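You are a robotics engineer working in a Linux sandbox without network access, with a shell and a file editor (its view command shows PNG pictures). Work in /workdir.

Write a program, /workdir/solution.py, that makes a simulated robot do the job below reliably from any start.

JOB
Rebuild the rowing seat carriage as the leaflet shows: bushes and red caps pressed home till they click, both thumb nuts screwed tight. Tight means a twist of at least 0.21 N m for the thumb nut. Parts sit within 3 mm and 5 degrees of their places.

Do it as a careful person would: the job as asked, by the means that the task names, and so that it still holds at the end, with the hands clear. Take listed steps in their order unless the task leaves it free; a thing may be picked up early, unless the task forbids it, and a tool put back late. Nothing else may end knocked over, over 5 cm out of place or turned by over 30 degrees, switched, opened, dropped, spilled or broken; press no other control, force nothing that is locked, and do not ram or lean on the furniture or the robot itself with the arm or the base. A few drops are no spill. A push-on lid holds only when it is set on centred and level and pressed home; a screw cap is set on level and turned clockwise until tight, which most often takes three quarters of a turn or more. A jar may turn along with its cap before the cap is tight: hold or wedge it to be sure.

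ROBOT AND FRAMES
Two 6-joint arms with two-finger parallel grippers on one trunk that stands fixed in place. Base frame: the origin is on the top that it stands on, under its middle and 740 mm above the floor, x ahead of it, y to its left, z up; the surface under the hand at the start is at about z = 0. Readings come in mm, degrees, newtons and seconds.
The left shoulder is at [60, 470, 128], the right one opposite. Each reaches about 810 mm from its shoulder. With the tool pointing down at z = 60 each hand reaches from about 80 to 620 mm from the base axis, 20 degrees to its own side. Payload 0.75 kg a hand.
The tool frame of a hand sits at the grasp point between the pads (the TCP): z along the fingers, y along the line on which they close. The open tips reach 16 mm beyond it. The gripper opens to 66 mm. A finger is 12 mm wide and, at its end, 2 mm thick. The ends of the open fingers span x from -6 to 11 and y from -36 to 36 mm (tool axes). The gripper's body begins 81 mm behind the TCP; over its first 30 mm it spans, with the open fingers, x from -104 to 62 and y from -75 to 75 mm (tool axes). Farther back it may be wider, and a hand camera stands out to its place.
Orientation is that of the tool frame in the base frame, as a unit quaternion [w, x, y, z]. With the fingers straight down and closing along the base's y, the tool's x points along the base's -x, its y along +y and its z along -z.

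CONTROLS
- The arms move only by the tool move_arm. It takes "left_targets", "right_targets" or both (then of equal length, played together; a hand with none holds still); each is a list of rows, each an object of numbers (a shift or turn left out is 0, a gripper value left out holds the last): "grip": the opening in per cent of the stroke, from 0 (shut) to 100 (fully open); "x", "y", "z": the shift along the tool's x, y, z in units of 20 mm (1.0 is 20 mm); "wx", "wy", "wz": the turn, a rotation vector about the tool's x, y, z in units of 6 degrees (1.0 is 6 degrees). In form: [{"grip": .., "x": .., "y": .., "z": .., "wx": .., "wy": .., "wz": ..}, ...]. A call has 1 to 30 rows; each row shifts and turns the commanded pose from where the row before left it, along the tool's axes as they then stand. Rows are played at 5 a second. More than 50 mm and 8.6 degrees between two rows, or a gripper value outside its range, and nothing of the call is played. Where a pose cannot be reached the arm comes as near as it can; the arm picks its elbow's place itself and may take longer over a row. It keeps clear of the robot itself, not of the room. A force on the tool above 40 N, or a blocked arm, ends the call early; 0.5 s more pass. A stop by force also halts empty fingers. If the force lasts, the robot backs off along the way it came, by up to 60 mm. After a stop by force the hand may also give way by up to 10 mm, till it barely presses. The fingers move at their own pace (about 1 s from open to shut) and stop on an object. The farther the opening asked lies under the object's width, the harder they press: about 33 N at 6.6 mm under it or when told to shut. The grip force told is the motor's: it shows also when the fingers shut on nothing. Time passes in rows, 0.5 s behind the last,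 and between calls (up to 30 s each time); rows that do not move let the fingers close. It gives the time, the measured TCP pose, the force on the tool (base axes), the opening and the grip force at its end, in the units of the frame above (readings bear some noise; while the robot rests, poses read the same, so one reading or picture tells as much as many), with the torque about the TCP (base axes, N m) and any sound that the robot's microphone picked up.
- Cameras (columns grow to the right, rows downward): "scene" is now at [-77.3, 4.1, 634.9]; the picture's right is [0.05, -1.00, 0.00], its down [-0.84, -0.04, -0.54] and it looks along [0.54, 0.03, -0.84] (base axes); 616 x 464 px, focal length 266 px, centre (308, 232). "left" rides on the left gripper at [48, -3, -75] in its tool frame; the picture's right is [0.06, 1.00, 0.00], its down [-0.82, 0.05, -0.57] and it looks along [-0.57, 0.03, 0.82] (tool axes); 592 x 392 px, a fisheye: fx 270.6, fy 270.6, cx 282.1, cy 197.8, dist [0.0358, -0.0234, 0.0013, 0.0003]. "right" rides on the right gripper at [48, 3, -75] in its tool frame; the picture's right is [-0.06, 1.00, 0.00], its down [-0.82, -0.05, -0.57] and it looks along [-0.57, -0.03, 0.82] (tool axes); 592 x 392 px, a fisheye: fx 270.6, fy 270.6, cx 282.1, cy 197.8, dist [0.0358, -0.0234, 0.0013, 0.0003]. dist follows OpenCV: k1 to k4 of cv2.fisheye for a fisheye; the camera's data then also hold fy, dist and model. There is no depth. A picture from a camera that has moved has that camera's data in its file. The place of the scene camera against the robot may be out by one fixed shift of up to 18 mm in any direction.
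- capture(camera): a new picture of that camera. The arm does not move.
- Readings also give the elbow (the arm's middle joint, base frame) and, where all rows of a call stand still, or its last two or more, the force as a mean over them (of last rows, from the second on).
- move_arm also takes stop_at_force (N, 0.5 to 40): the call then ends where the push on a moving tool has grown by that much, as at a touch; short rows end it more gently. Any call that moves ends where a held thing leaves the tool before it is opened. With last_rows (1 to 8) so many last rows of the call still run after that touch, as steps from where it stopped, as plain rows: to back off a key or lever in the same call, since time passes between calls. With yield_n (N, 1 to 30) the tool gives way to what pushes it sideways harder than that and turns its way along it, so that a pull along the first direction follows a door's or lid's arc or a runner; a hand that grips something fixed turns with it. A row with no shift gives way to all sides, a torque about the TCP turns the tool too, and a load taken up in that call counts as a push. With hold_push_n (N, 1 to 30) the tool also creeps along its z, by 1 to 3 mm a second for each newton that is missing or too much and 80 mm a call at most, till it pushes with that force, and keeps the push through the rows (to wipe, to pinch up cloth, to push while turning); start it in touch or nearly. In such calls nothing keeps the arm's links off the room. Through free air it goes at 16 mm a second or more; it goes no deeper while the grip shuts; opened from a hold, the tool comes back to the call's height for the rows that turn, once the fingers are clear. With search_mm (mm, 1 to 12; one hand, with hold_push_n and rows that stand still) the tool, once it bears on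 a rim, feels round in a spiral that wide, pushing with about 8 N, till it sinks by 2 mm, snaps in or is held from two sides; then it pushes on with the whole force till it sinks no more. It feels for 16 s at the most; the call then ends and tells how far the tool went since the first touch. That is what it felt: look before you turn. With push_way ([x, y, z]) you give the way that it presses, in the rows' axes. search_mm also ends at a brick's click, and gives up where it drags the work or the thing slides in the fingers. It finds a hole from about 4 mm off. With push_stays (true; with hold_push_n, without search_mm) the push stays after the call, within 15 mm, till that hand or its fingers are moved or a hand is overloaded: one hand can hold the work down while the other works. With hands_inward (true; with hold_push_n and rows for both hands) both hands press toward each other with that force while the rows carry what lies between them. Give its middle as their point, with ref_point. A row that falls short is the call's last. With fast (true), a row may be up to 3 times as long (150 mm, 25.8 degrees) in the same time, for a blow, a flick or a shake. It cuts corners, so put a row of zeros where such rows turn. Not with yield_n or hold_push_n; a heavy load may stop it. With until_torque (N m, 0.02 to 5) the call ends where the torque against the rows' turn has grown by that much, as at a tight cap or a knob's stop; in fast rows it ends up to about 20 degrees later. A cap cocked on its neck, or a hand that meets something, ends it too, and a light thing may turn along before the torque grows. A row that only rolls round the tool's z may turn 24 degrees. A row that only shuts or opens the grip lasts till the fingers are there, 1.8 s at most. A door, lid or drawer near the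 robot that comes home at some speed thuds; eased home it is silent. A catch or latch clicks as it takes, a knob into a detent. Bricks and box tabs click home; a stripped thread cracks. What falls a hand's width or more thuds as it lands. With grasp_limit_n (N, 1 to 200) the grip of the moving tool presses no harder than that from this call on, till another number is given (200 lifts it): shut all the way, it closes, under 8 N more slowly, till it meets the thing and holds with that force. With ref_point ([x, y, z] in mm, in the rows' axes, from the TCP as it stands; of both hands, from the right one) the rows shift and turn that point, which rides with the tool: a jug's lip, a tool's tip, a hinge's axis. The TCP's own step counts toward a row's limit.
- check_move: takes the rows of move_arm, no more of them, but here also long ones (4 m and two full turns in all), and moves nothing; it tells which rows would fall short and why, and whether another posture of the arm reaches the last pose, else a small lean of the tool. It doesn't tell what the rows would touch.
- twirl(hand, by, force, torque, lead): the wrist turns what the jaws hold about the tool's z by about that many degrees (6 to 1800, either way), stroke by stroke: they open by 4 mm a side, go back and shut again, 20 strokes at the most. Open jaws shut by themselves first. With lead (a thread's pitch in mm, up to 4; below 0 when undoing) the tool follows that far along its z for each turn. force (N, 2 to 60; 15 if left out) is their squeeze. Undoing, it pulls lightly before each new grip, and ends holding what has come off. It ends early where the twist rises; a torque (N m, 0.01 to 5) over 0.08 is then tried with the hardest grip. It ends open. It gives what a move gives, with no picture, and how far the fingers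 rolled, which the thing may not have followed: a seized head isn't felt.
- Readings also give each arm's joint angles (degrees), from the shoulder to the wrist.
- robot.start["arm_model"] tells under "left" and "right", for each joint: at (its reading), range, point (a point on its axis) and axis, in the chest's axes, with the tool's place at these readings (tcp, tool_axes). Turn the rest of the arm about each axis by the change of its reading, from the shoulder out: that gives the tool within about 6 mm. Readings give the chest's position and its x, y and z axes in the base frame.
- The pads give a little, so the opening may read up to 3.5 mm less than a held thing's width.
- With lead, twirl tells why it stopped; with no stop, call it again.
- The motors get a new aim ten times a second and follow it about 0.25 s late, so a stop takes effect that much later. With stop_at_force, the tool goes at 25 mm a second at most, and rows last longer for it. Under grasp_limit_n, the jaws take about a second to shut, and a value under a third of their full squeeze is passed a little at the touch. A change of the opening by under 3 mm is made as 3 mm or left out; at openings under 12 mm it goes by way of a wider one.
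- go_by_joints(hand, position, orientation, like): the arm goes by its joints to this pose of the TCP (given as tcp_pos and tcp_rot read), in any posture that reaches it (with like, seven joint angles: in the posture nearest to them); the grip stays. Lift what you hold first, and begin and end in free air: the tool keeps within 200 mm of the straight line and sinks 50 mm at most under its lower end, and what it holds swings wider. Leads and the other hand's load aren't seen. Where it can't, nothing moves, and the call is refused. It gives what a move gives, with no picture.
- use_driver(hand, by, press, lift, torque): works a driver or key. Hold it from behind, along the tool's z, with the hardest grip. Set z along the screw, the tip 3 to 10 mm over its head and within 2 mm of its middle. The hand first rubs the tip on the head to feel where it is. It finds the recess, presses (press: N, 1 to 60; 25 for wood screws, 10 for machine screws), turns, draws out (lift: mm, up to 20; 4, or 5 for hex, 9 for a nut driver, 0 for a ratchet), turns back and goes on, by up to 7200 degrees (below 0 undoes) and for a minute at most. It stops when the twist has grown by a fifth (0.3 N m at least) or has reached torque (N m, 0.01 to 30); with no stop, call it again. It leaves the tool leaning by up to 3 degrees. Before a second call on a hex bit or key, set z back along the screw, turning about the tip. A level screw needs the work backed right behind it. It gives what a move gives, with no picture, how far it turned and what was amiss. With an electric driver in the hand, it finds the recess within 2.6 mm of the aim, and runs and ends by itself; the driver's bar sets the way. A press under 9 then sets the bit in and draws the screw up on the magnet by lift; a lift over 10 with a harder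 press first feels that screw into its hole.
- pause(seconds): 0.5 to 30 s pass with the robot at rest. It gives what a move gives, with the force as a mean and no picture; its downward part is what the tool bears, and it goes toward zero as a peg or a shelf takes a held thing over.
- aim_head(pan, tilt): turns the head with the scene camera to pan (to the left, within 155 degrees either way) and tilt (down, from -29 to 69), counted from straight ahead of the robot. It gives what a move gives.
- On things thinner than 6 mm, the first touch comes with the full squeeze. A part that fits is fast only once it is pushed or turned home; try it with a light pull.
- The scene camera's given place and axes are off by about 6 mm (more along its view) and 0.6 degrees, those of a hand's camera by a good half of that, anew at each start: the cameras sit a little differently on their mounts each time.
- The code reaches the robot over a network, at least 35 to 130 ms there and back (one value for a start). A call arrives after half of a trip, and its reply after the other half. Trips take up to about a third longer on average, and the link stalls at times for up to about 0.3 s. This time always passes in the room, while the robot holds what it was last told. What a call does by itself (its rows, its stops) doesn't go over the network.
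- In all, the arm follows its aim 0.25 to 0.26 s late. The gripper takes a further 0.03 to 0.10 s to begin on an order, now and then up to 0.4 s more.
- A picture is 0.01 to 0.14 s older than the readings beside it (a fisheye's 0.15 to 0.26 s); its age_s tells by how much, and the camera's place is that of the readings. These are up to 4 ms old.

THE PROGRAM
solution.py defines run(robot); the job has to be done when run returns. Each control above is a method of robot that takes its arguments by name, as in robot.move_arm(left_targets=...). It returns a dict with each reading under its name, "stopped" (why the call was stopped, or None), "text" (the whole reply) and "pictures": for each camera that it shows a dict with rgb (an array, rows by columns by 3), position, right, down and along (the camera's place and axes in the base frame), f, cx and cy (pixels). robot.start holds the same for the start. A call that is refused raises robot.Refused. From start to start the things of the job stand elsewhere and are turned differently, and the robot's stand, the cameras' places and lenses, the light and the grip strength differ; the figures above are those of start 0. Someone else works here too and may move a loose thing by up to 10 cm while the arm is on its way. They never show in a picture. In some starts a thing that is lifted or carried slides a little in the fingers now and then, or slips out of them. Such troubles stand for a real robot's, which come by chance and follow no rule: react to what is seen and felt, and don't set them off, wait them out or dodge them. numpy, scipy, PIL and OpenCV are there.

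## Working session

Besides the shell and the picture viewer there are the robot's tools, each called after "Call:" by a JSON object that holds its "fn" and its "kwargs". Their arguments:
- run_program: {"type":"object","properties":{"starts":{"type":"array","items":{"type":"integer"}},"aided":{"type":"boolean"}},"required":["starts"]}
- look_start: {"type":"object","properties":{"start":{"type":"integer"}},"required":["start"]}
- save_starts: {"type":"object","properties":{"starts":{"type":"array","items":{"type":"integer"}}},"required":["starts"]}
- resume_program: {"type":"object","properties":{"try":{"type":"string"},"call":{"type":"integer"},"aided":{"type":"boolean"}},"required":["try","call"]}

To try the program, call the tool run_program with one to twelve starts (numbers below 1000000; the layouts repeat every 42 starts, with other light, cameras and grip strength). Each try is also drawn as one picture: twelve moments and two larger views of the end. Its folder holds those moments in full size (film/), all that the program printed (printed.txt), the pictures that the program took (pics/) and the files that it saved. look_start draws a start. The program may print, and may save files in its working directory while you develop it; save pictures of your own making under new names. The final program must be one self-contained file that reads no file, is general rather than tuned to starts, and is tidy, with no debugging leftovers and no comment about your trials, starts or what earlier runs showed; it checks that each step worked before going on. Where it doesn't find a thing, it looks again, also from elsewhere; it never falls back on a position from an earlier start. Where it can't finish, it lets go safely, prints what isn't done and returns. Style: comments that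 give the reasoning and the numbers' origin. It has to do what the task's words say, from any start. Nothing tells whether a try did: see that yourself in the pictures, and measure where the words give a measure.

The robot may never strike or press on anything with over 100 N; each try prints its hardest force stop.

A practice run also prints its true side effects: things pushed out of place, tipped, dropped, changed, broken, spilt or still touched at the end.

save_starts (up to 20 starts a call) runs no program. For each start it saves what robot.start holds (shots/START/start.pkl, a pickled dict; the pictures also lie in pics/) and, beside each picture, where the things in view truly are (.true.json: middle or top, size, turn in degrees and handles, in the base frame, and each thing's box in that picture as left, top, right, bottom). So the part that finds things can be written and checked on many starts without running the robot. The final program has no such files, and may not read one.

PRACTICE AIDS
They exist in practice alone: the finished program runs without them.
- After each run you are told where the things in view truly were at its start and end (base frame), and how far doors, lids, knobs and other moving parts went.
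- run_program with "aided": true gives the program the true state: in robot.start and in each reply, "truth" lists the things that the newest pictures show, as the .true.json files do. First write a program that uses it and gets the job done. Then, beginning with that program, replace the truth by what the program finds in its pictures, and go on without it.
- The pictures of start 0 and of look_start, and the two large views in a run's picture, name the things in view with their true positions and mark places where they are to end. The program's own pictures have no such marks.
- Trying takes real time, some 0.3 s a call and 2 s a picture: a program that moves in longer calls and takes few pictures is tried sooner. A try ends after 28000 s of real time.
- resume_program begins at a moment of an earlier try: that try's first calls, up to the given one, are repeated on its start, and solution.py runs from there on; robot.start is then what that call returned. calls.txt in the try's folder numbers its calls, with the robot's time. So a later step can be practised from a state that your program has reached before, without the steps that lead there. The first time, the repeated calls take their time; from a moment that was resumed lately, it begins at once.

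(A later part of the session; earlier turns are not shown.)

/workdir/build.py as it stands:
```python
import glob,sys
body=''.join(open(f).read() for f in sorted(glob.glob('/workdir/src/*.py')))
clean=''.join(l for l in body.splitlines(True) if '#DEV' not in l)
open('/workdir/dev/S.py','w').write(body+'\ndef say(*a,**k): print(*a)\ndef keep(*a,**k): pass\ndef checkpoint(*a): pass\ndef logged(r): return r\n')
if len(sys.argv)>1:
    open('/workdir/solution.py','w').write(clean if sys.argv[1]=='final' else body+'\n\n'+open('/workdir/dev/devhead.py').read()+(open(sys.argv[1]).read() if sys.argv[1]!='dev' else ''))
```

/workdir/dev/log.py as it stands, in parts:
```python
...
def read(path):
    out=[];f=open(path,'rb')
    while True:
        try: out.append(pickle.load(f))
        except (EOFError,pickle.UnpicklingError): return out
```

```bash
cd /workdir; cat src/60_hand.py
```

```text
# ------------------------------------------------------------------ handling

class Hand(Arm):
    """An arm that keeps clear of the room while it looks, takes and puts down."""

    MARGIN = 18.0       # kept from everything on the way; fast moves stray by about 10 mm
    TOUCH = 8.0         # the force that tells a touch from the joints' friction
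    TILTS = -40, 48     # with the fingertips on the table, a greater tilt brings a camera down on it

    def __init__(self, robot, hand, room):
        super().__init__(robot, hand, room.belief)
        self.room = room
        self.load = None        # the Part in the fingers, in the tool's axes
        # High over its own side of the table, out of the way of the scene camera and the other arm.
        self.home = self.chain.angles(pose(self.chain.shoulder * [1, 1, 0] + [170, 0, 330], leaning(0)))

    @property
    def carried(self):
        """The held part, in the base's axes."""
        return Part(self.load.kind, self.tool() @ self.load.place)

    def shape(self, opening):
        points = gripper_points(round(opening))
        return points if self.load is None else np.vstack([points, carry(self.load.place, self.load.kind.hull)])

    def gap(self, angles, points, floor=0.0):
        """How near these tool points, or the forearm's underside, come to anything."""
        elbow, wrist, _ = self.chain.links(angles)
        points = np.vstack([carry(self.tool(angles), points), np.linspace(wrist, elbow, 10) - 35 * Z])
        return min(self.room.clearance(points).min(), points[:, 2].min() - floor)

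    def nearest(self, tool, like=0.0):
        """The joint readings for a true pose, or for the nearest one within reach, without a full turn from 'like'."""
        read = tool @ invert(self.tool(self.chain.angles(tool))) @ self.chain.pose(self.chain.angles(tool))
        angles = self.solve(shifted(tool, self.chain.drawn_in(read)))
        return np.clip(like + wrap(angles - like), self.chain.low, self.chain.high)

    def route(self, goal, points):
        """Stations on the way to these joint readings: up, across as low as is safe, and down."""
        far = max(length(self.tool(goal)[:3, 3] - self.tool()[:3, 3]) / 22, abs(goal - self.angles).max() / 9)
        times = np.linspace(0, 1, int(far) + 3)
        direct = self.angles + times[:, None] * (goal - self.angles)
        # On a long way the empty hand passes over the tallest part, since any of them may have been moved.
        floor = SEAT_ROLLER.height if self.load is None and len(times) > 6 else 0

        def station(index, lift, pull):
            tool, t = self.tool(direct[index]), times[index]
            inward = unit((self.chain.shoulder - tool[:3, 3]) * [1, 1, 0])
            return self.nearest(shifted(tool, lift * Z + pull * min(4 * t, 4 - 4 * t, 1) * inward), direct[index])

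        for pull in (0, 70, 140, 210):
            lifts = [next((lift for lift in range(0, 300, 15)
                           if self.gap(station(index, lift, pull), points, floor) >= self.MARGIN), None)
                     for index in range(1, len(times) - 1)]
            if None not in lifts:
                break
        else:
            raise Trouble("no free way for the arm")
        # Each height is reached a station early and left a station late, and the way never dips in between.
        lifts = np.array([0, 0, *lifts, 0, 0])
        lifts = np.maximum.reduce([lifts[:-2], lifts[1:-1], lifts[2:]])
        lifts = np.minimum(np.maximum.accumulate(lifts), np.maximum.accumulate(lifts[::-1])[::-1])
        way = [(0, lifts[0] / 2), *enumerate(lifts), (-1, lifts[-1] / 2)]
        return [station(index, lift, pull) for index, lift in way] + [goal]

    def travel(self, goal, opening=None):
        """Go to these joint readings through free air."""
        opening = opening if self.load is None else None
        if abs(goal - self.angles).max() < 1 and abs((opening or self.width) - self.width) < 3:
            return
        points = self.shape(max(opening or 0, self.width))
        if not self.sure and self.gap(self.angles, points) > 8:
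            self.jump(self.angles)
        if not self.swing(self.route(goal, points), opening=opening):
            raise Trouble(self.reading["stopped"])

    def rest(self):
        self.travel(self.home)

    def settle(self, goal, tolerance=1.0):
        """Go straight to a near pose, and again while the joints stick short of it."""
        if not self.sure:
            self.jump(self.angles)
        for _ in range(4):
            if not self.slide(goal, pace=8):
                raise Trouble(self.reading["stopped"])
            miss = step_to(goal, self.tool())
            say("   settle", miss)  #DEV
            if length(miss[:2]) < tolerance and abs(miss[2]) < 4:
                return
            self.bias += np.clip(0.6 * (self.angles - self.solve(goal)), -1, 1)
            tolerance += 0.25
        if length(miss[:3]) > 8:
            raise Trouble("the arm does not get where it should")

    def reach(self, goal, enough, force=TOUCH):
        """Go straight toward a pose until something is touched. Gives the way left to go along the tool.

        The joints' friction can feign a touch, so one that leaves more than 'enough' is tried again.
        """
        left = np.inf
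        for _ in range(5):
            played = self.slide(goal, pace=5, free=False, stop_at_force=force)
            left, before = (goal[:3, 3] - self.tool()[:3, 3]) @ goal[:3, 2], left
            say("   reach", step_to(goal, self.tool()), self.reading[self.hand + "_force"], (self.reading["stopped"] or "")[11:60], *[l for l in self.reading["text"].splitlines() if "heard" in l])  #DEV
            self.check_load()
            if played or self.clicked or left < enough or left > before - 1:
                break
        return left

    def withdraw(self, distance):
        """Back off along the fingers, or straight up with a load."""
        tool = self.tool()
        goal = self.nearest(shifted(tool, distance * (-tool[:3, 2] if self.load is None else Z)), self.angles)
        if not self.slide(self.tool(goal)):
            raise Trouble(self.reading["stopped"])

    def awkwardness(self, tool, points, skip=None, back=(0, 15, 40)):
        """A cost for working at this pose, from the joints' limits and the room left round the gripper."""
        line = [shifted(tool, -distance * tool[:3, 2]) for distance in back]
        angles = [self.solve(line[0], 1), self.solve(line[-1], 1)]
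        slack = min(map(self.chain.slack, angles))
        if slack < 1 or abs(angles[0][5] - angles[1][5]) > 90:
            return np.inf
        gap = self.room.clearance(np.array([carry(place, points) for place in line]), skip).min()
        roll = abs(angles[0][5]) / 300 + abs(angles[0][5] - self.angles[5]) / 500
        return 2 * ramp(slack, 14, 0) ** 2 + roll + (max(12 - gap, 0) / 5) ** 2

    # -------------------------------------------------------------- looking

    def look(self):
        """A picture in which the held part, too, is marked as hiding the room."""
        view = self.picture()
        if self.load is not None:
            self.see_load(view)
            view.cover(view.pixels(carry(invert(self.mount()) @ self.load.place, self.load.kind.hull)))
        return view

    def look_from(self, tool, opening=STROKE):
        """Take a picture from this tool pose, or from as far back along the fingers as is safe."""
        points = self.shape(opening)
        for back in range(0, 250, 15):
            angles = self.nearest(shifted(tool, -back * tool[:3, 2]))
            if self.gap(angles, points) >= self.MARGIN:
                self.travel(angles, opening)
                return self.look()
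        raise Trouble("no room to look from")

    def look_down(self, point, height, aside=0.0):
        """A picture of a point's surroundings from above. The camera sees best a little ahead of the fingers."""
        axes = leaning(heading(point - self.chain.shoulder) + aside)
        return self.look_from(pose(point + axes @ [0.2 * height, 0, -height], axes))

    def see_load(self, view):
        """Learn how the part sits in the fingers; it can slide along them and turn about their closing line."""
        self.check_load()
        load = self.load
        # The plate's weight also twists it in the pads.
        spread = [2.5, 0.4, 2.5, 4 if load.kind is PLATE else 0.6, 4, 8 if load.kind.flutes else 0.6]
        place, share = fit_part(view, self.mount(), load, spread, [PAD_X, 0, TIP - 5])
        if share < 0.6:
            wider = fit_part(view, self.mount(), load, spread * np.array([2, 1, 2, 2, 4, 1]), [PAD_X, 0, TIP - 5], (20, 12, 5, 3, 2))
            place, share = wider if wider[1] > share + 0.1 else (place, share)
        say("   load", load.kind.name, share, place[:3, 3], place[:3, 2] * 57.3, self.width)  #DEV
        if share > 0.45:
            load.place = place
        elif load.kind is PLATE:
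            raise Trouble("the side plate is not seen in the fingers")

    def see_frame(self, view):
        """Refine the belief from the outline of the frame, or of the side plate on it. True if it was seen."""
        belief, lid = self.belief, self.room.lid
        view = view.without(self.room.silhouettes(view, self.room.on_frame()))
        edges_of, strength = (PLATE.edges, any_change) if lid else (lambda _: DECK_EDGES, to_wood)

        def place_of(state):
            return invert(self.camera(state)) @ belief.frame(state) @ (lid.place if lid else pose())

        start = search_edges(view, edges_of(place_of(belief.mean)), place_of, belief.mean, belief.cov, greyness(view))
        fit = max((fit_edges(view, edges_of, place_of, belief.mean, belief.cov, (4, 2.5, 1.5), strength, state)
                   for state in (start, belief.mean)), key=lambda fit: fit.share)
        before = invert(belief.frame()) @ self.tool()  #DEV
        keep("frame", view, eye=view.pose, result=invert(place_of(fit.state)), share=fit.share)  #DEV
        if fit.share > 0.55:
            belief.mean, belief.cov = fit.state, fit.cov
        say("   frame", self.hand, fit.share, fit.count, step_to(invert(belief.frame()) @ self.tool(), before))  #DEV
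        return fit.share > 0.55

    def get_bearings(self):
        """Look at the frame from several postures, which shows the errors of the joints."""
        seen = 0
        for yaw, tilt in ((0, 0), (-45, 10), (45, 25)):
            middle = carry(self.belief.frame(), DECK * Z)
            for more in range(0, 45, 5):
                axes = leaning(heading(middle - self.chain.shoulder) + yaw, tilt + more)
                tool = pose(middle - (150 + more) * axes[:, 2], axes)
                if self.chain.slack(self.solve(tool)) > 3:
                    break
            self.belief.loosen("frame", [0.2, 0.2, 0.1])
            seen += self.see_frame(self.look_from(tool))
        if seen < 2:
            raise Trouble(f"the {self.hand} hand's camera does not find the frame")

    # -------------------------------------------------------------- taking and putting down

    @staticmethod
    def grasp(part, yaw, tilt):
        """The tool pose that takes a round part across its axis, or the side plate by the middle of its flange."""
        kind = part.kind
        if kind is PLATE:
            axes = leaning(yaw, tilt)
            flange = [kind.half[0] - kind.thickness / 2, 0, kind.thickness + 7.5]
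            return part.place @ pose(flange - axes @ [PAD_X, 0, TIP - 5], axes)
        hold = kind.holds[0 if part.lies or part.axis[2] > 0 else -1]
        depth = min((kind.height - hold) / 2, 5)
        # A part that lies is taken by its middle, unless one end is the wider.
        off_middle = (hold + depth - kind.height / 2) * (part.axis * (kind.side < 90) if part.lies else Z)
        if kind.flutes and not part.lies:
            yaw -= (yaw - heading(part.place[:3, 0]) + 22.5) % 45 - 22.5
        axes = leaning(yaw, tilt)
        # A nut is taken on the wrist's axis, about which it will be turned.
        tool = pose(part.middle + off_middle - axes @ [0 if kind.flutes else PAD_X, 0, TIP - depth], axes)
        lowest = carry(tool, finger_corners(0, 1)[:4])[:, 2].min()
        return shifted(tool, max(part.middle[2] - kind.rise(part.axis) + 1.5 - lowest, 0) * Z)

    @staticmethod
    def above(part, tool, gap):
        """The tool drawn back along the fingers until their tips are this far above the part's top."""
        top = carry(part.place, part.kind.hull)[:, 2].max()
        return shifted(tool, (top + gap - carry(tool, TIP * Z)[2]) / tool[2, 2] * tool[:3, 2])

    @staticmethod
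    def skew(kind, axis):
        """The tool's tilt at which a part stands upright that has this axis in the tool's axes."""
        tilt = heading([-axis[2], -axis[0]])
        return wrap(2 * tilt) / 2 if kind.reversible else tilt

    def grasp_cost(self, part, yaw, tilt):
        """A part taken askew has to be stood up and taken again; one taken upside down, to be laid down before that."""
        if part.kind is PLATE:
            return abs(tilt) / 8
        skew = self.skew(part.kind, part.axis @ leaning(yaw, tilt))
        # A part that falls up to 7 degrees short of upright rights itself when it is let go.
        beyond = max(self.TILTS[0] - skew, skew - self.TILTS[1]) - 7
        if beyond < 0:
            return 3 * (abs(skew) > 6) + abs(skew) / 20 + (part.lies and tilt > 24)
        return 16 + tilt / 50 if beyond < 90 else np.inf

    def best_grasp(self, part, limit=np.inf):
        """Cost, yaw and tilt of the least awkward grasp, if it costs less than the limit."""
        if part.kind is PLATE:
            yaws = [90, -90]
        elif part.lies:
            yaws = heading(part.axis) + np.array([0, 180])
        else:
            yaws = heading(part.middle - self.chain.shoulder) + np.arange(-165, 166, 15)
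        points, best = gripper_points(round(part.kind.opening)), (limit, None, None)
        for cost, *grasp in sorted((self.grasp_cost(part, yaw, tilt), yaw, tilt)
                                   for yaw in yaws for tilt in (0, 12, -12, 24, -24, 36, *self.TILTS)):
            if cost >= best[0]:
                break
            cost += self.awkwardness(self.grasp(part, *grasp), points, part)
            if cost < best[0]:
                best = cost, *grasp
        return best

    def grip(self, opening):
        self.play([{"grip": float(np.clip(100 * opening / STROKE, 0, 100))}])

    def holds(self, kind):
        """Whether the opening suits this kind of part; the pads give by up to 3.5 mm."""
        return kind.widths[0] - 5 < self.width < kind.widths[1] + 2 and "left the tool" not in (self.reading["stopped"] or "")

    def check_load(self):
        if self.load is not None and not self.holds(self.load.kind):
            raise Trouble(f"the {self.load.kind.name} has slipped from the fingers")

    def take(self, part, tool):
        """Close the fingers on a part from a pose close above it."""
        self.settle(self.above(part, tool, 7), 2)
        if self.reach(tool, 3) > 4:
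            raise Trouble(f"the fingers met something above the {part.kind.name}")
        self.grip(0)
        say("   grip", self.width, self.reading[self.hand + "_grip_force"], self.reading[self.hand + "_force"])  #DEV
        if not self.holds(part.kind):
            self.grip(part.kind.opening)
            raise Trouble(f"the fingers missed the {part.kind.name}")
        # Closing centres the part between the pads.
        into_tool = invert(self.tool())
        self.load = Part(part.kind, shifted(into_tool @ part.place, -(into_tool @ tool)[1, 3] * Y))

    def let_go(self):
        """Open the fingers and draw them back over the part's top."""
        part, self.load = self.carried, None
        self.grip(self.width + 11)
        self.withdraw(length(self.above(part, self.tool(), 22)[:3, 3] - self.tool()[:3, 3]))

    def setting_down(self, foot, yaw):
        """The tool pose, with this heading, in which the held part stands on a point or, if it cannot, lies there."""
        load = self.load
        tilt = self.skew(load.kind, load.axis)
        if not self.TILTS[0] - 15 < tilt < self.TILTS[1] + 15:
            tilt -= 90 * np.sign(tilt)
        axes = leaning(yaw, np.clip(tilt, *self.TILTS))
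        return pose(foot + load.kind.rise(axes @ load.axis) * Z - axes @ load.middle, axes)

    def as_left(self, tool):
        """The held part as it will rest when it is let go at this tool pose."""
        part = Part(self.load.kind, tool @ self.load.place, score=2.0)
        axes = turn(Z * heading(part.axis)) @ turn(Y * part.kind.side * part.lies)
        middle = part.middle * [1, 1, 0] + part.kind.rise(axes[:, 2]) * Z
        part.place = pose(middle - axes[:, 2] * part.kind.height / 2, axes)
        return part

    def put_down(self, foot, yaw):
        self.travel(self.solve(self.setting_down(foot + 25 * Z, yaw)))
        self.look()
        self.reach(self.setting_down(foot - 8 * Z, yaw), 10, force=5)
        self.room.loose.append(self.as_left(self.tool()))
        self.let_go()
```

```bash
cd /workdir; cat src/70_job.py
```

```text
# ------------------------------------------------------------------ fetching parts

class Bench:
    """Both hands and what they know of the table: finds a part and gets it into the right hand."""

    def __init__(self, robot):
        self.robot, self.belief = robot, Belief()
        self.room = Room(self.belief)
        self.left, self.right = self.hands = [Hand(robot, hand, self.room) for hand in ("left", "right")]

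    def scene_pose(self, stated, state):
        return nudge(stated, state[self.belief.at["scene"]])

    def scene(self):
        return View(self.robot.capture(camera="scene")["pictures"]["scene"])

    def survey(self):
        """Find the frame and the parts, and learn the errors of both arms."""
        belief = self.belief
        for hand in self.hands:
            hand.find_fingers(self.robot.start["pictures"][hand.hand])
            hand.jump(hand.home)
        for pan, tilt in ((0, 60), (-15, 52), (15, 66)):
            self.robot.aim_head(pan=pan, tilt=tilt)
            view = self.scene()
            rough = spot_frame(view)
            if rough is not None:
                break
        else:
            raise Trouble("the frame is not in sight")
        belief.mean[belief.at["frame"]] = rough

        def place_of(state):
            return invert(self.scene_pose(view.pose, state)) @ belief.frame(state)

        start = search_edges(view, DECK_EDGES, place_of, belief.mean, belief.cov, greyness(view), (4, 3, 2))
        fit = fit_edges(view, lambda _: DECK_EDGES, place_of, belief.mean, belief.cov, (3, 2, 1.5), to_wood, start)
        say("scene frame", fit.share, fit.state[:9])  #DEV
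        belief.mean, belief.cov = fit.state, fit.cov
        self.study(view)
        for hand in self.hands:
            hand.get_bearings()
            hand.rest()
        self.study(view)

    def study(self, scene):
        """List the parts and map the table anew from a picture of the scene camera."""
        room, view = self.room, scene.without([])
        view.pose = self.scene_pose(scene.pose, self.belief.mean)
        room.clear()
        if not room.lid and not self.holder(PLATE):
            off_tray = (abs(carry(invert(self.belief.frame()), GROUND)[..., :2]) > TRAY_HALF).any(-1)
            place = spot_plate(view, off_tray & (length(GROUND - self.right.chain.shoulder) < 720))
            room.loose += [] if place is None else [Part(PLATE, place)]
        room.notice(view)
        room.carve(view)
        say("loose", *[f"{p.kind.name} {p.middle} {off_upright(p.axis):.0f} {p.score:.2f};" for p in room.loose])  #DEV

    def overview(self):
        for hand in self.hands:
            hand.rest()
        self.study(self.scene())

    def holder(self, kind):
        return next((hand for hand in self.hands if hand.load is not None and hand.load.kind is kind), None)

    def use(self, hand):
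        """Only one arm is over the table at a time."""
        (self.left if hand is self.right else self.right).rest()
        return hand

    def take_note(self, view):
        self.room.notice(view, 320)
        self.room.carve(view, 330)
        say("   sees", *[f"{p.kind.name} {p.middle} {off_upright(p.axis):.0f} {p.score:.2f};" for p in self.room.loose if p.close or p.kind in self.room.upset])  #DEV

    def look_round(self, point, aside=0.0):
        """Look down on a place with the nearer hand, or with the right one wherever that reaches."""
        hand = self.right if length(point[:2] - self.right.chain.shoulder[:2]) < 600 else self.left
        self.take_note(self.use(hand).look_down(point * [1, 1, 0], 175, aside))

    def search(self, kind):
        """Ever wider looks for a part that is missing; yields after each."""
        self.overview()
        yield
        self.room.upset.add(kind)
        self.overview()
        yield
        middle = self.belief.frame()[:3, 3]
        spots = [spot for spot in GROUND[15::35, 20::35].reshape(-1, 3) if self.room.on_table(spot)]
        for point, aside in [(middle, 70), (middle, -70), *sorted(zip(spots, repeat(0)), key=lambda item: length(item[0] - middle))]:
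            self.look_round(point, aside)
            yield

    def candidate(self, kind):
        """The part of this kind that is easiest to take, the hand for it, and the grasp's yaw and tilt; or None."""
        best = 80, None
        for hand, part in product((self.right, self.left), self.room.loose):
            if part.kind is kind:
                # The left hand has to pass the part on, a poor match may be no part at all,
                # and one that has fallen on the frame is in the way.
                fallen = part.middle[2] > DECK
                extra = 3 * (hand is self.left) + 25 * max(0.6 - part.score, 0) - 6 * part.close - 20 * fallen
                cost, *grasp = hand.best_grasp(part, best[0] - extra)
                if grasp[0] is not None:
                    best = cost + extra, (part, hand, *grasp)
        if best[1]: say("candidate", kind.name, best[0], best[1][1].hand, best[1][0].middle, best[1][0].axis, best[1][0].score, *best[1][2:])  #DEV
        return best[1]

    def measure(self, view, part):
        """Refine the pose of a part that lies loose. Gives the share of its edges that fit."""
        kind = part.kind
        spread = [4, 4, 2, 6, 6, 10] if part.lies else [4, 4, 2, 0.3, 0.3, 10 if kind.flutes else 0]
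        place, share = fit_part(view, view.pose, part, spread)
        if kind in self.room.upset and not kind.reversible:
            other = fit_part(view, view.pose, Part(kind, part.end_for_end()), spread)
            say("   other end", share, other[1])  #DEV
            place, share = other if other[1] > share + 0.04 else (place, share)
        say("   near", share, step_to(place, part.place))  #DEV
        if share > 0.45:
            part.place = place
        return share

    def pick(self, kind):
        """Look at a round part from ever closer and take it."""
        search, doubts = self.search(kind), 0
        for _ in range(50):
            choice = self.candidate(kind)
            if choice is None:
                if next(search, "over"):
                    break
                continue
            part, hand, yaw, tilt = choice
            self.use(hand)
            if not part.close:
                self.take_note(hand.look_from(hand.above(part, hand.grasp(part, yaw, min(tilt, 24)), 85 - kind.height)))
                # Whatever a look from so near does not confirm is something else.
                self.room.loose = [other for other in self.room.loose if other is not part]
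                continue
            axis = part.axis
            share = self.measure(hand.look_from(hand.above(part, hand.grasp(part, yaw, tilt), 22), kind.opening), part)
            if part.axis @ axis < 0.7:
                continue
            # In poor light the edges may never be clear; the part's colour has then placed it well enough.
            if share > 0.45 or (doubts > 1 and part.score > 0.6):
                if part.lies:
                    yaw += wrap(2 * (heading(part.axis) - yaw)) / 2
                hand.take(part, hand.grasp(part, yaw, tilt))
                self.room.loose.remove(part)
                hand.withdraw(25)
                return
            part.close, doubts = False, doubts + 1
            self.room.upset.add(kind)
            if doubts > 4:
                break
        raise Trouble(f"no {kind.name} is found within reach")

    def pick_plate(self):
        """Find out which side the plate's flange is on and how it leans, and take it by the flange."""
        hand = self.use(self.right)
        for aside in (0, 60, -60, 120):
            part = next((part for part in self.room.loose if part.kind is PLATE), None)
            if part is not None:
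                view = hand.look_down(part.middle, 190, aside)
                part.place, share = max((fit_part(view, view.pose, Part(PLATE, part.place @ pose(axes=turn(Z * yaw))),
                                                  [8, 8, 8, 6, 6, 4], reaches=(12, 8, 5, 3, 2)) for yaw in (0, 180)),
                                        key=lambda fit: fit[1])
                say("   plate", share, part.middle, part.axis * 57.3, heading(part.place[:3, 0]))  #DEV
                if share > 0.72:
                    break
            self.overview()
        else:
            raise Trouble("the side plate is not found")
        part.close = True
        self.take_note(view)
        cost, *grasp = hand.best_grasp(part)
        say("candidate plate", cost, *grasp)  #DEV
        if grasp[0] is None:
            raise Trouble("the side plate is out of reach")
        view = hand.look_from(hand.above(part, hand.grasp(part, *grasp), 25), PLATE.opening)
        place, share = fit_part(view, view.pose, part, [3, 3, 3, 2, 2, 1])
        say("   near", share, step_to(place, part.place))  #DEV
        if share < 0.6:
            raise Trouble("the side plate is no longer where it was")
        part.place = place
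        hand.take(part, hand.grasp(part, *grasp))
        self.room.loose.remove(part)
        hand.withdraw(50)

    def hand_over(self, hand):
        """Put the held part down where the right hand can best take it."""
        spots = GROUND[::5, ::5].reshape(-1, 3)
        spots = spots[(length(spots - self.right.chain.shoulder) < 570) & (length(spots - hand.chain.shoulder) < 700)]
        spots = spots[self.room.on_table(spots)]
        # A gripper that is tilted far needs more room.
        askew = abs(hand.skew(hand.load.kind, hand.load.axis)) > 20
        room = self.room.clearance(spots[:, None] + (60 if askew else 15) * spokes(8) + 5 * Z).min(1)
        way = length(spots - hand.tool()[:3, 3]) + length(spots - self.belief.frame()[:3, 3])
        points, best, wanted = gripper_points(round(hand.width + 11)), (80, None), 1.2
        for index in np.argsort(way + 20 * (40 - room))[:60]:
            tools = {yaw: hand.setting_down(spots[index], yaw) for yaw in range(0, 360, 30)}
            costs = sorted((hand.awkwardness(tool, points) + (40 - room[index]) / 8, yaw) for yaw, tool in tools.items())
            for cost, yaw in costs:
                part = hand.as_left(tools[yaw])
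                more, *grasp = self.right.best_grasp(part, best[0] - cost)
                if grasp[0] is not None:
                    best, wanted = (cost + more, (spots[index], yaw)), 7 if part.lies else 1.2
                if not part.lies:
                    break
            if best[0] < wanted:
                break
        if best[1] is None:
            raise Trouble("no free place to put a part down")
        say("hand over", *best)  #DEV
        hand.put_down(*best[1])

    def fetch(self, kind):
        """Get a part of this kind into the right hand, held from straight above."""
        for _ in range(8):
            if not self.holder(kind):
                self.pick_plate() if kind is PLATE else self.pick(kind)
            hand = self.use(self.holder(kind))
            hand.look()
            if kind is PLATE or (hand is self.right and off_upright(-hand.load.axis) < 8):
                return
            self.hand_over(hand)
        raise Trouble(f"could not get a good hold of a {kind.name}")


# ------------------------------------------------------------------ the job

# seat is the height of a part's underside when it is home; until it is pressed or screwed it stands higher by 'proud'.
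Step = namedtuple("Step", "kind pin seat proud")
STEPS = [Step(kind, pin, seat, proud) for kind, pins, seat, proud in (
    (RING, AXLES, DECK, 0), (SEAT_ROLLER, AXLES, 36, 0), (BUSH, AXLES, 74, 10), (GUIDE_ROLLER, THIN_PINS, DECK, 0),
    (SLEEVE, THIN_PINS, 50, 0), (PLATE, [ALL_PINS], 90.5, 0), (NUT, AXLES, 94, 7), (CAP, THIN_PINS, 94.5, 6)) for pin in pins]


class Job(Bench):
    """The leaflet's steps, each done with the right hand, which alone reaches all four pins."""

    PRESS = 38.0        # just under the force at which the robot ends a move
    TWIST = 0.35        # 0.21 N m are asked for; the rest is for the error of a torque reckoned from the motors

    def on_pin(self, step, height, yaw=0.0):
        return self.belief.frame() @ pose([step.pin.x, step.pin.y, height], turn(Z * yaw))

    def holding_at(self, step, height, yaw):
        """The tool pose in which the held part is on its pin at this height."""
        return self.on_pin(step, height, yaw) @ invert(self.right.load.place)

    def tips_at(self, step, height, yaw):
        """The tool pose in which the fingertips straddle a pin at this height."""
        return self.on_pin(step, height, yaw) @ pose([PAD_X, 0, TIP], leaning(0))

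    def best_yaw(self, step, tool_at, opening, tried=()):
        """The turn about a pin at which the gripper has room and its camera sees the frame; tool_at(yaw) is the lowest pose."""
        inward = heading(self.belief.frame()[:3, 3] - self.on_pin(step, 0)[:3, 3])

        def cost(yaw):
            tool = tool_at(yaw)
            facing = heading(-tool[:3, 0])
            again = sum(abs(wrap(facing - other)) < 40 for other in tried)
            return (self.right.awkwardness(tool, gripper_points(round(opening)), step.pin, (0, 25, step.pin.top - step.seat + 20))
                    + abs(wrap(facing - inward)) / 150 + 2 * again)

        return min(range(0, 360, 15), key=cost)

    def aim(self, step):
        """Bring the held part to just above its pin. Gives its turn about the pin."""
        hand, top = self.right, step.pin.top
        if step.kind is PLATE:
            # The plate hides what is under it, so the look is taken with it held off to one side.
            yaw, aside = 0, -80 * self.belief.frame()[:3, 0]
        else:
            yaw = self.best_yaw(step, lambda yaw: self.holding_at(step, step.seat, yaw), hand.width + 11, self.tried)
            aside = 0
        hand.travel(hand.nearest(shifted(self.holding_at(step, top + 22, yaw), aside)))
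        self.tried.append(heading(-hand.tool()[:3, 0]))
        self.belief.loosen("frame", [0.5, 0.5, 0.3])
        if not hand.see_frame(hand.look()):
            raise Trouble("the frame is not seen where it was")
        if step.kind is PLATE:
            hand.settle(self.holding_at(step, top + 18, yaw), 3)
            hand.look()
        hand.settle(self.holding_at(step, top + 5, yaw))
        return yaw

    def feel_for_pin(self, push):
        self.right.play([{}] * 3, hold_push_n=push, search_mm=4)
        say("   search", self.right.reading["stopped"], *[l for l in self.right.reading["text"].splitlines() if "first touch" in l or "heard" in l], invert(self.belief.frame())[:3] @ self.right.carried.place[:, 3])  #DEV
        self.right.check_load()

    def lower(self, step, yaw):
        """Lower the held part over its pin as far as it slides."""
        hand = self.right
        for _ in range(3):
            hand.reach(self.holding_at(step, step.seat + step.proud - 2, yaw), 5, force=14)
            if hand.carried.place[2, 3] < step.pin.smooth:
                return
            self.feel_for_pin(8)
        raise Trouble(f"the {step.kind.name} does not go over its pin")

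    def push_on(self, step, yaw):
        """Push the held cap on. The arm gives by up to 25 mm under the full force, so the aim lies that much deeper."""
        hand = self.right
        hand.reach(self.holding_at(step, step.seat - 25, yaw), 27, self.PRESS)
        if not hand.clicked and hand.carried.place[2, 3] > step.seat + step.proud + 2:
            self.feel_for_pin(15)

    def screw(self, step):
        """Screw down the nut that is between the fingers. True once it resists with the twist that is asked for."""
        hand = self.right
        for _ in range(5):
            # The thread is M8, with a pitch of 1.25 mm, and takes some five turns.
            hand.note(self.robot.twirl(hand=hand.hand, by=720, force=15, torque=self.TWIST, lead=1.25))
            hand.lose_command()
            say("   twirl", *[l for l in hand.reading["text"].splitlines() if not l.startswith(("left", "right", "chest", "head ", "time"))], hand.width, invert(self.belief.frame())[:3] @ hand.tool()[:, 3])  #DEV
            if hand.reading["stopped"]:
                return "torque" in hand.reading["stopped"]
            # The soft arm sinks a little with each stroke, and must not come to rub on the plate.
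            facing = heading(-hand.tool()[:3, 0])
            hand.settle(pose(self.on_pin(step, step.seat + 16 + TIP)[:3, 3], leaning(facing)), 1.5)
        return False

    def put_on(self, step, yaw):
        """Bring the held part down on its pin and let it go. Gives it as it was left, and whether it is fast."""
        hand, kind = self.right, step.kind
        hand.clicked = False
        if kind is NUT:
            hand.reach(self.holding_at(step, step.seat, yaw), step.proud + 1)
            tight = self.screw(step)
        elif kind is CAP:
            self.push_on(step, yaw)
        else:
            self.lower(step, yaw)
        self.mounted = Part(kind, pose([step.pin.x, step.pin.y, step.seat]))
        self.room.fitted.append(self.mounted)
        self.fast = tight if kind is NUT else hand.clicked or not step.proud
        hand.load = None
        hand.grip(max(hand.width, kind.opening - 1))
        hand.withdraw(step.pin.top + (22 if kind is not PLATE else 60) + max(step.seat + kind.height - step.pin.top, 0) - carry(hand.tool(), TIP * Z)[2])

    def press(self, step):
        """Press a bush or a cap home with the fingertips. True if it clicked."""
        hand, top = self.right, step.seat + step.kind.height
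        # On a bush the tips stand on the flange, either side of the axle's end.
        opening = 17 if step.kind is BUSH else 6
        yaw = self.best_yaw(step, lambda yaw: self.tips_at(step, top, yaw), opening, ())
        hand.travel(hand.nearest(self.tips_at(step, top + step.proud + 22, yaw)), opening)
        hand.settle(self.tips_at(step, top + step.proud + 6, yaw))
        hand.clicked = False
        hand.reach(self.tips_at(step, top - 25, yaw), 26, self.PRESS)
        hand.withdraw(top + step.proud + 25 - carry(hand.tool(), TIP * Z)[2])
        return hand.clicked

    def inspect(self, step):
        """The part that is seen on a pin, or None. Looks from a second and third side if need be."""
        hand, kind, tried = self.right, step.kind, []
        spread = [1.5, 1.5, 4, 2, 2, 1] if kind is PLATE else [1, 1, 4, 0.3, 0.3, 10 if kind.flutes else 0]
        for look in range(3):
            if look or length(hand.tool()[:2, 3] - self.on_pin(step, 0)[:2, 3]) > 70:
                yaw = self.best_yaw(step, lambda yaw: self.tips_at(step, 125, yaw), STROKE, tried)
                view = hand.look_from(self.tips_at(step, 200 if kind is PLATE else 145, yaw))
            else:
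                hand.grip(STROKE) if hand.width < kind.opening - 3 else None
                view = hand.look()
            tried.append(heading(-hand.tool()[:3, 0]))
            place, share = max((fit_part(view, view.pose, Part(kind, self.on_pin(step, height)), spread)
                                for height in {step.seat, step.seat + (step.proud or 10)}), key=lambda fit: fit[1])
            say("   check", share, step_to(place, self.on_pin(step, step.seat)))  #DEV
            if share > 0.5:
                return Part(kind, place)
        return None

    def secure(self, step):
        """See that the part on a pin is down on its seat and, where it has to be, pressed or screwed fast."""
        hand, kind = self.right, step.kind
        for attempt in range(4):
            if not self.fast and kind is BUSH and not attempt:
                self.fast = self.press(step)
            part = self.inspect(step)
            if part is None and not self.fast:
                self.room.fitted.remove(self.mounted)
                self.mounted = None
                self.room.upset.add(kind)
                raise Trouble(f"the {kind.name} is not on its pin")
            # The eye judges the height to about 2 mm.
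            down = part is None or carry(part.place, kind.hull)[:, 2].max() < step.seat + kind.height + 4
            if down and self.fast:
                return
            if kind in (BUSH, CAP):
                self.fast = self.press(step) or (down and attempt > 0)
            else:
                self.regrip(step, part)
        raise Trouble(f"the {kind.name} does not go home")

    def regrip(self, step, part):
        """Take a part again that has stuck on its pin or is not yet tight, and go on with it."""
        hand = self.right
        yaw = (hand.best_grasp(part)[1] if step.kind is PLATE else
               self.best_yaw(step, lambda yaw: hand.grasp(part, yaw, 0), step.kind.opening))
        tool = hand.grasp(part, yaw, 0)
        hand.travel(hand.nearest(hand.above(part, tool, max(25, step.pin.top + 20 - part.middle[2]))), step.kind.opening)
        hand.take(part, tool)
        self.room.fitted.remove(self.mounted)
        self.mounted = None
        self.put_on(step, heading((invert(self.belief.frame()) @ part.place)[:3, 0]) * (step.kind is not PLATE))

    def recover(self, step):
        """Get the hands clear after a mishap, and find out where things now are."""
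        fell = None
        for hand in self.hands:
            if hand.load is not None and not hand.holds(hand.load.kind):
                fell, hand.load = hand.carried, None
                self.room.upset.add(fell.kind)
            for _ in range(4):
                if hand.gap(hand.angles, hand.shape(hand.width)) < hand.MARGIN:
                    hand.withdraw(30)
        if fell and self.mounted is None and length(fell.middle[:2] - self.on_pin(step, 0)[:2, 3]) < 80:
            self.use(self.right)
            if self.inspect(step):
                self.mounted, self.fast = Part(step.kind, pose([step.pin.x, step.pin.y, step.seat])), not step.proud
                self.room.fitted.append(self.mounted)
        if self.mounted is not None:
            return
        if self.right.load is not None:
            self.right.get_bearings()
            return
        self.overview()
        if fell:
            self.look_round(fell.middle)

    def do(self, step):
        self.mounted, self.fast, self.tried = None, False, []
        trouble = None
        for _ in range(8):
            try:
                if trouble:
                    self.recover(step)
                if self.mounted is None:
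                    self.fetch(step.kind)
                    self.put_on(step, self.aim(step))
                self.secure(step)
                return
            except (Trouble, self.robot.Refused) as error:
                trouble = error
                say("TROUBLE", error)  #DEV
        raise Trouble(trouble)

    def finish(self):
        """Put down what is still held, and take both hands away."""
        for hand in self.hands:
            if hand.load is not None:
                self.hand_over(self.use(hand))
        for hand in self.hands:
            hand.rest()


def run(robot):
    robot = logged(robot)  #DEV
    job, done = Job(robot), 0
    try:
        job.survey()
        for step in STEPS:
            say("STEP", done, step.kind.name); checkpoint(job, done)  #DEV
            job.do(step)
            done += 1
            if step.kind is PLATE:
                # What lay under the plate is now in sight.
                job.overview()
    except (Trouble, robot.Refused) as trouble:
        print(f"Stopped: {trouble}. Not done: {', '.join(step.kind.name for step in STEPS[done:])}.")
    job.finish()
```

```bash
cd /workdir; cat dev/t33.py dev/replay.py dev/ed.py dev/pics.py dev/truth.py dev/log.py; ls runs
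```

```text
from replay import *
from mont import mont
import time,glob
ims=[]
for run in('015_start0','015_start3','015_start7','014_start2'):
    R=Replay(run); j=Job(R); t=time.time()
    try: j.survey()
    except End: print('end',R.n,R.asked[0])
    print(time.time()-t)
    ims.append(heightmap(j.room))
    for k in KINDS:
        t=time.time(); j.candidate(k); print('  ',round(time.time()-t,2))
mont(ims,2,'/workdir/tmp/a.png',.9)
import sys; sys.path.insert(0,'/workdir/dev')
from S import *; from log import read
np.set_printoptions(precision=2,suppress=True,linewidth=200)
def jac(ch,q):
    return np.array([step_to(ch.pose(q+d),ch.pose(q)) for d in .01*np.eye(6)]).T/.01
def torques(ch,q,r,h):
    J=jac(ch,q); return (J[:3].T@np.array(r[h+'_force'])/1000+np.radians(J[3:]).T@np.array(r[h+'_torque']))*57.296
def commands(L,h):
    """yield (index, name, args, reply, list of commanded poses)"""
    cmd=None
    for i,(n,k,r) in enumerate(L):
        path=[]
        if n=='go_by_joints' and k['hand']==h:
            w,x,y,z=k['orientation']; cmd=pose(k['position'],Rotation.from_quat([x,y,z,w]).as_matrix()); path=[cmd]
        elif n=='move_arm' and h+'_targets' in k and cmd is not None:
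            for row in k[h+'_targets']:
                cmd=cmd@pose([20*row.get(a,0) for a in 'xyz'],turn([6*row.get(a,0) for a in('wx','wy','wz')])); path.append(cmd)
        if path: yield i,n,k,r,path
def crop(v,pix,size=360,gam=1,pts=(),pad=8):
    lo,hi=pix.min(0),pix.max(0); c=np.round((lo+hi)/2); s=int((hi-lo).max()/2+pad)
    im=cv2.getRectSubPix(v.rgb,(2*s+1,2*s+1),tuple(map(float,c)))
    im=cv2.resize((255*(im[:,:,::-1]/255.)**gam).astype(np.uint8),(size,size),interpolation=cv2.INTER_CUBIC); k=size/(2*s+1)
    for u in pts: cv2.circle(im,tuple((((u-c+s+.5)*k-.5)*16).astype(int)),14,(0,255,0),-1,cv2.LINE_AA,4)
    return im[::-1,::-1].copy() if v.dist is not None else im
def hand_view(L,i,arms):
    """view of capture i with the given arms' beliefs"""
    h=L[i][1]['camera']; a=arms[h]; r=[x[2] for x in L[:i] if h+'_tcp_pos' in x[2]][-1]; a.note(r)
    class R:
        def capture(s,camera): return L[i][2]
    a.robot=R(); return a.picture()
def new_arms(L):
    class R: start=L[0][2]
    b=Belief(); arms={h:Arm(R,h,b) for h in('left','right')}
    for h,a in arms.items(): a.find_fingers(R.start['pictures'][h])
    return arms
class End(BaseException): pass
class Replay:
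    """Gives the logged replies in order."""
    class Refused(Exception): pass
    def __init__(s,run,stop=10**9):
        import glob
        s.L=read(glob.glob(f'/workdir/runs/{run}/log.pkl')[0]); s.start=s.L[0][2]; s.n=0; s.stop=stop
    def __getattr__(s,n):
        def g(**k):
            s.n+=1
            if s.n>=len(s.L) or s.n>s.stop or s.L[s.n][0]!=n: s.n-=1; s.asked=n,k; raise End()
            if 'refused' in s.L[s.n][2]: raise s.Refused(s.L[s.n][2]['refused'])
            return s.L[s.n][2]
        return g
def heightmap(room,marks=()):
    im=cv2.applyColorMap(np.clip(room.heights*255/300,0,255).astype(np.uint8),cv2.COLORMAP_TURBO); im=cv2.resize(im,None,fx=3,fy=3,interpolation=0)
    px=lambda p:tuple((((np.array(p[:2])-CORNER)/CELL+.5)*3)[::-1].astype(int).tolist())
    for pl,sh in room.things(): cv2.polylines(im,[cv2.convexHull(np.array([px(p) for p in carry(pl,sh.hull)]))],True,(255,255,255),1)
    for p in marks: cv2.circle(im,px(p),2,(0,255,0),-1)
    return im[::-1,::-1].copy()
def sub(f,a,b):
    f='/workdir/src/'+f if '/' not in f else f
    s=open(f).read(); assert s.count(a)==1,(f,a,s.count(a)); open(f,'w').write(s.replace(a,b))
def between(f,a,b,new):
    f='/workdir/src/'+f if '/' not in f else f
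    s=open(f).read(); i=s.index(a); j=s.index(b,i) if b else len(s); open(f,'w').write(s[:i]+new+s[j:])
import sys,cv2,glob,numpy as np
from mont import mont
from log import read
ims=[]
for spec in sys.argv[3:]:
    run,ns=spec.split(':'); L=read(f'/workdir/runs/{run}/log.pkl')
    for n in ns.split(','):
        (c,p),=L[int(n)][2]['pictures'].items(); i=p['rgb'][:,:,::-1].copy()
        if c!='scene': i=i[::-1,::-1].copy()
        cv2.putText(i,run+' '+n,(3,14),0,.5,(0,255,255),1); ims.append(i)
mont(ims,int(sys.argv[1]),'/workdir/tmp/a.png',float(sys.argv[2]))
import json,pickle,numpy as np
def truth(s):
    out=[]
    for c in ['scene','left','right']:
        for t in json.load(open(f'/workdir/shots/{s}/pics/000_{c}.true.json'))['things']:
            if not any(o['name']==t['name'] and o.get('centre')==t.get('centre') for o in out): out.append(t)
    return out
def start(s): return pickle.load(open(f'/workdir/shots/{s}/start.pkl','rb'))
if __name__=='__main__':
    import collections
    for s in range(44):
        T=truth(s); d=start(s)
        f=[t for t in T if t['name']=='carriage frame']; p=[t for t in T if t['name']=='side plate']
        print(s,len(T),'F',[(t['centre'],t['yaw'],t['size']) for t in f],'P',[(t['centre'],t['yaw'],t['tilt'],t['foot_top_z']) for t in p], d['left_tcp_pos'],d['right_tcp_pos'])
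    print(collections.Counter((t['name'],tuple(t['size']),t['tilt'],tuple(t['foot_top_z'])) for s in range(44) for t in truth(s) if t['name']!='side plate'))
import pickle,time
class Log:
    """Records every call and reply of a practice run."""
    def __init__(s,robot):
        s.r=robot; s.start=robot.start; s.Refused=robot.Refused; s.f=open('log.pkl','wb'); pickle.dump(('start',{},robot.start),s.f)
        s.n=0; s.t=0; s.pics=0; s.truth=None
    def __getattr__(s,n):
        f=getattr(s.r,n)
        def g(**k):
            try: r=f(**k)
            except s.Refused as e:
                s.n+=1; pickle.dump((n,k,{'refused':str(e)}),s.f); raise
            s.n+=1; s.t=r.get('time_s',s.t); s.pics+=n=='capture'; s.truth=r.get('truth')
            pickle.dump((n,k,r),s.f); s.f.flush(); return r
        return g
def read(path):
    out=[];f=open(path,'rb')
    while True:
        try: out.append(pickle.load(f))
        except (EOFError,pickle.UnpicklingError): return out
002_start1
005_start0
006_start0
007_start0
008_start0
008_start2
008_start3
008_start6
009_start0
010_start0
010_start2
010_start3
010_start6
011_start0
011_start1
012_start0
013_start0
013_start2
014_start0
014_start2
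015_start0
015_start3
015_start7
```

View /workdir/start0/pics/000_scene.png

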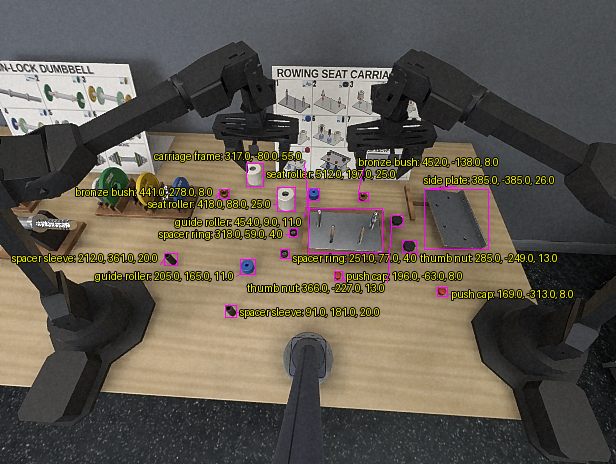

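```bash
cd /workdir/dev; python3 ../build.py; python3 - <<'E'
from log import read
for r in ('015_start0','015_start3','015_start7','014_start2'):
    L=read(f'/workdir/runs/{r}/log.pkl'); print(r,[i for i,x in enumerate(L) if x[0]=='capture' and x[1]['camera']=='scene'])
E
python3 pics.py 2 1.4 015_start0:4 015_start3:4 015_start7:4 014_start2:4; python3 t33.py 2>&1 | grep -v "^  " | cut -c1-1800 | head -0; python3 pics.py 2 1.4 015_start0:4 015_start3:4 015_start7:4 014_start2:4
```

```text
015_start0 [4, 19]
015_start3 [4, 19]
015_start7 [4, 19]
014_start2 [4]
```

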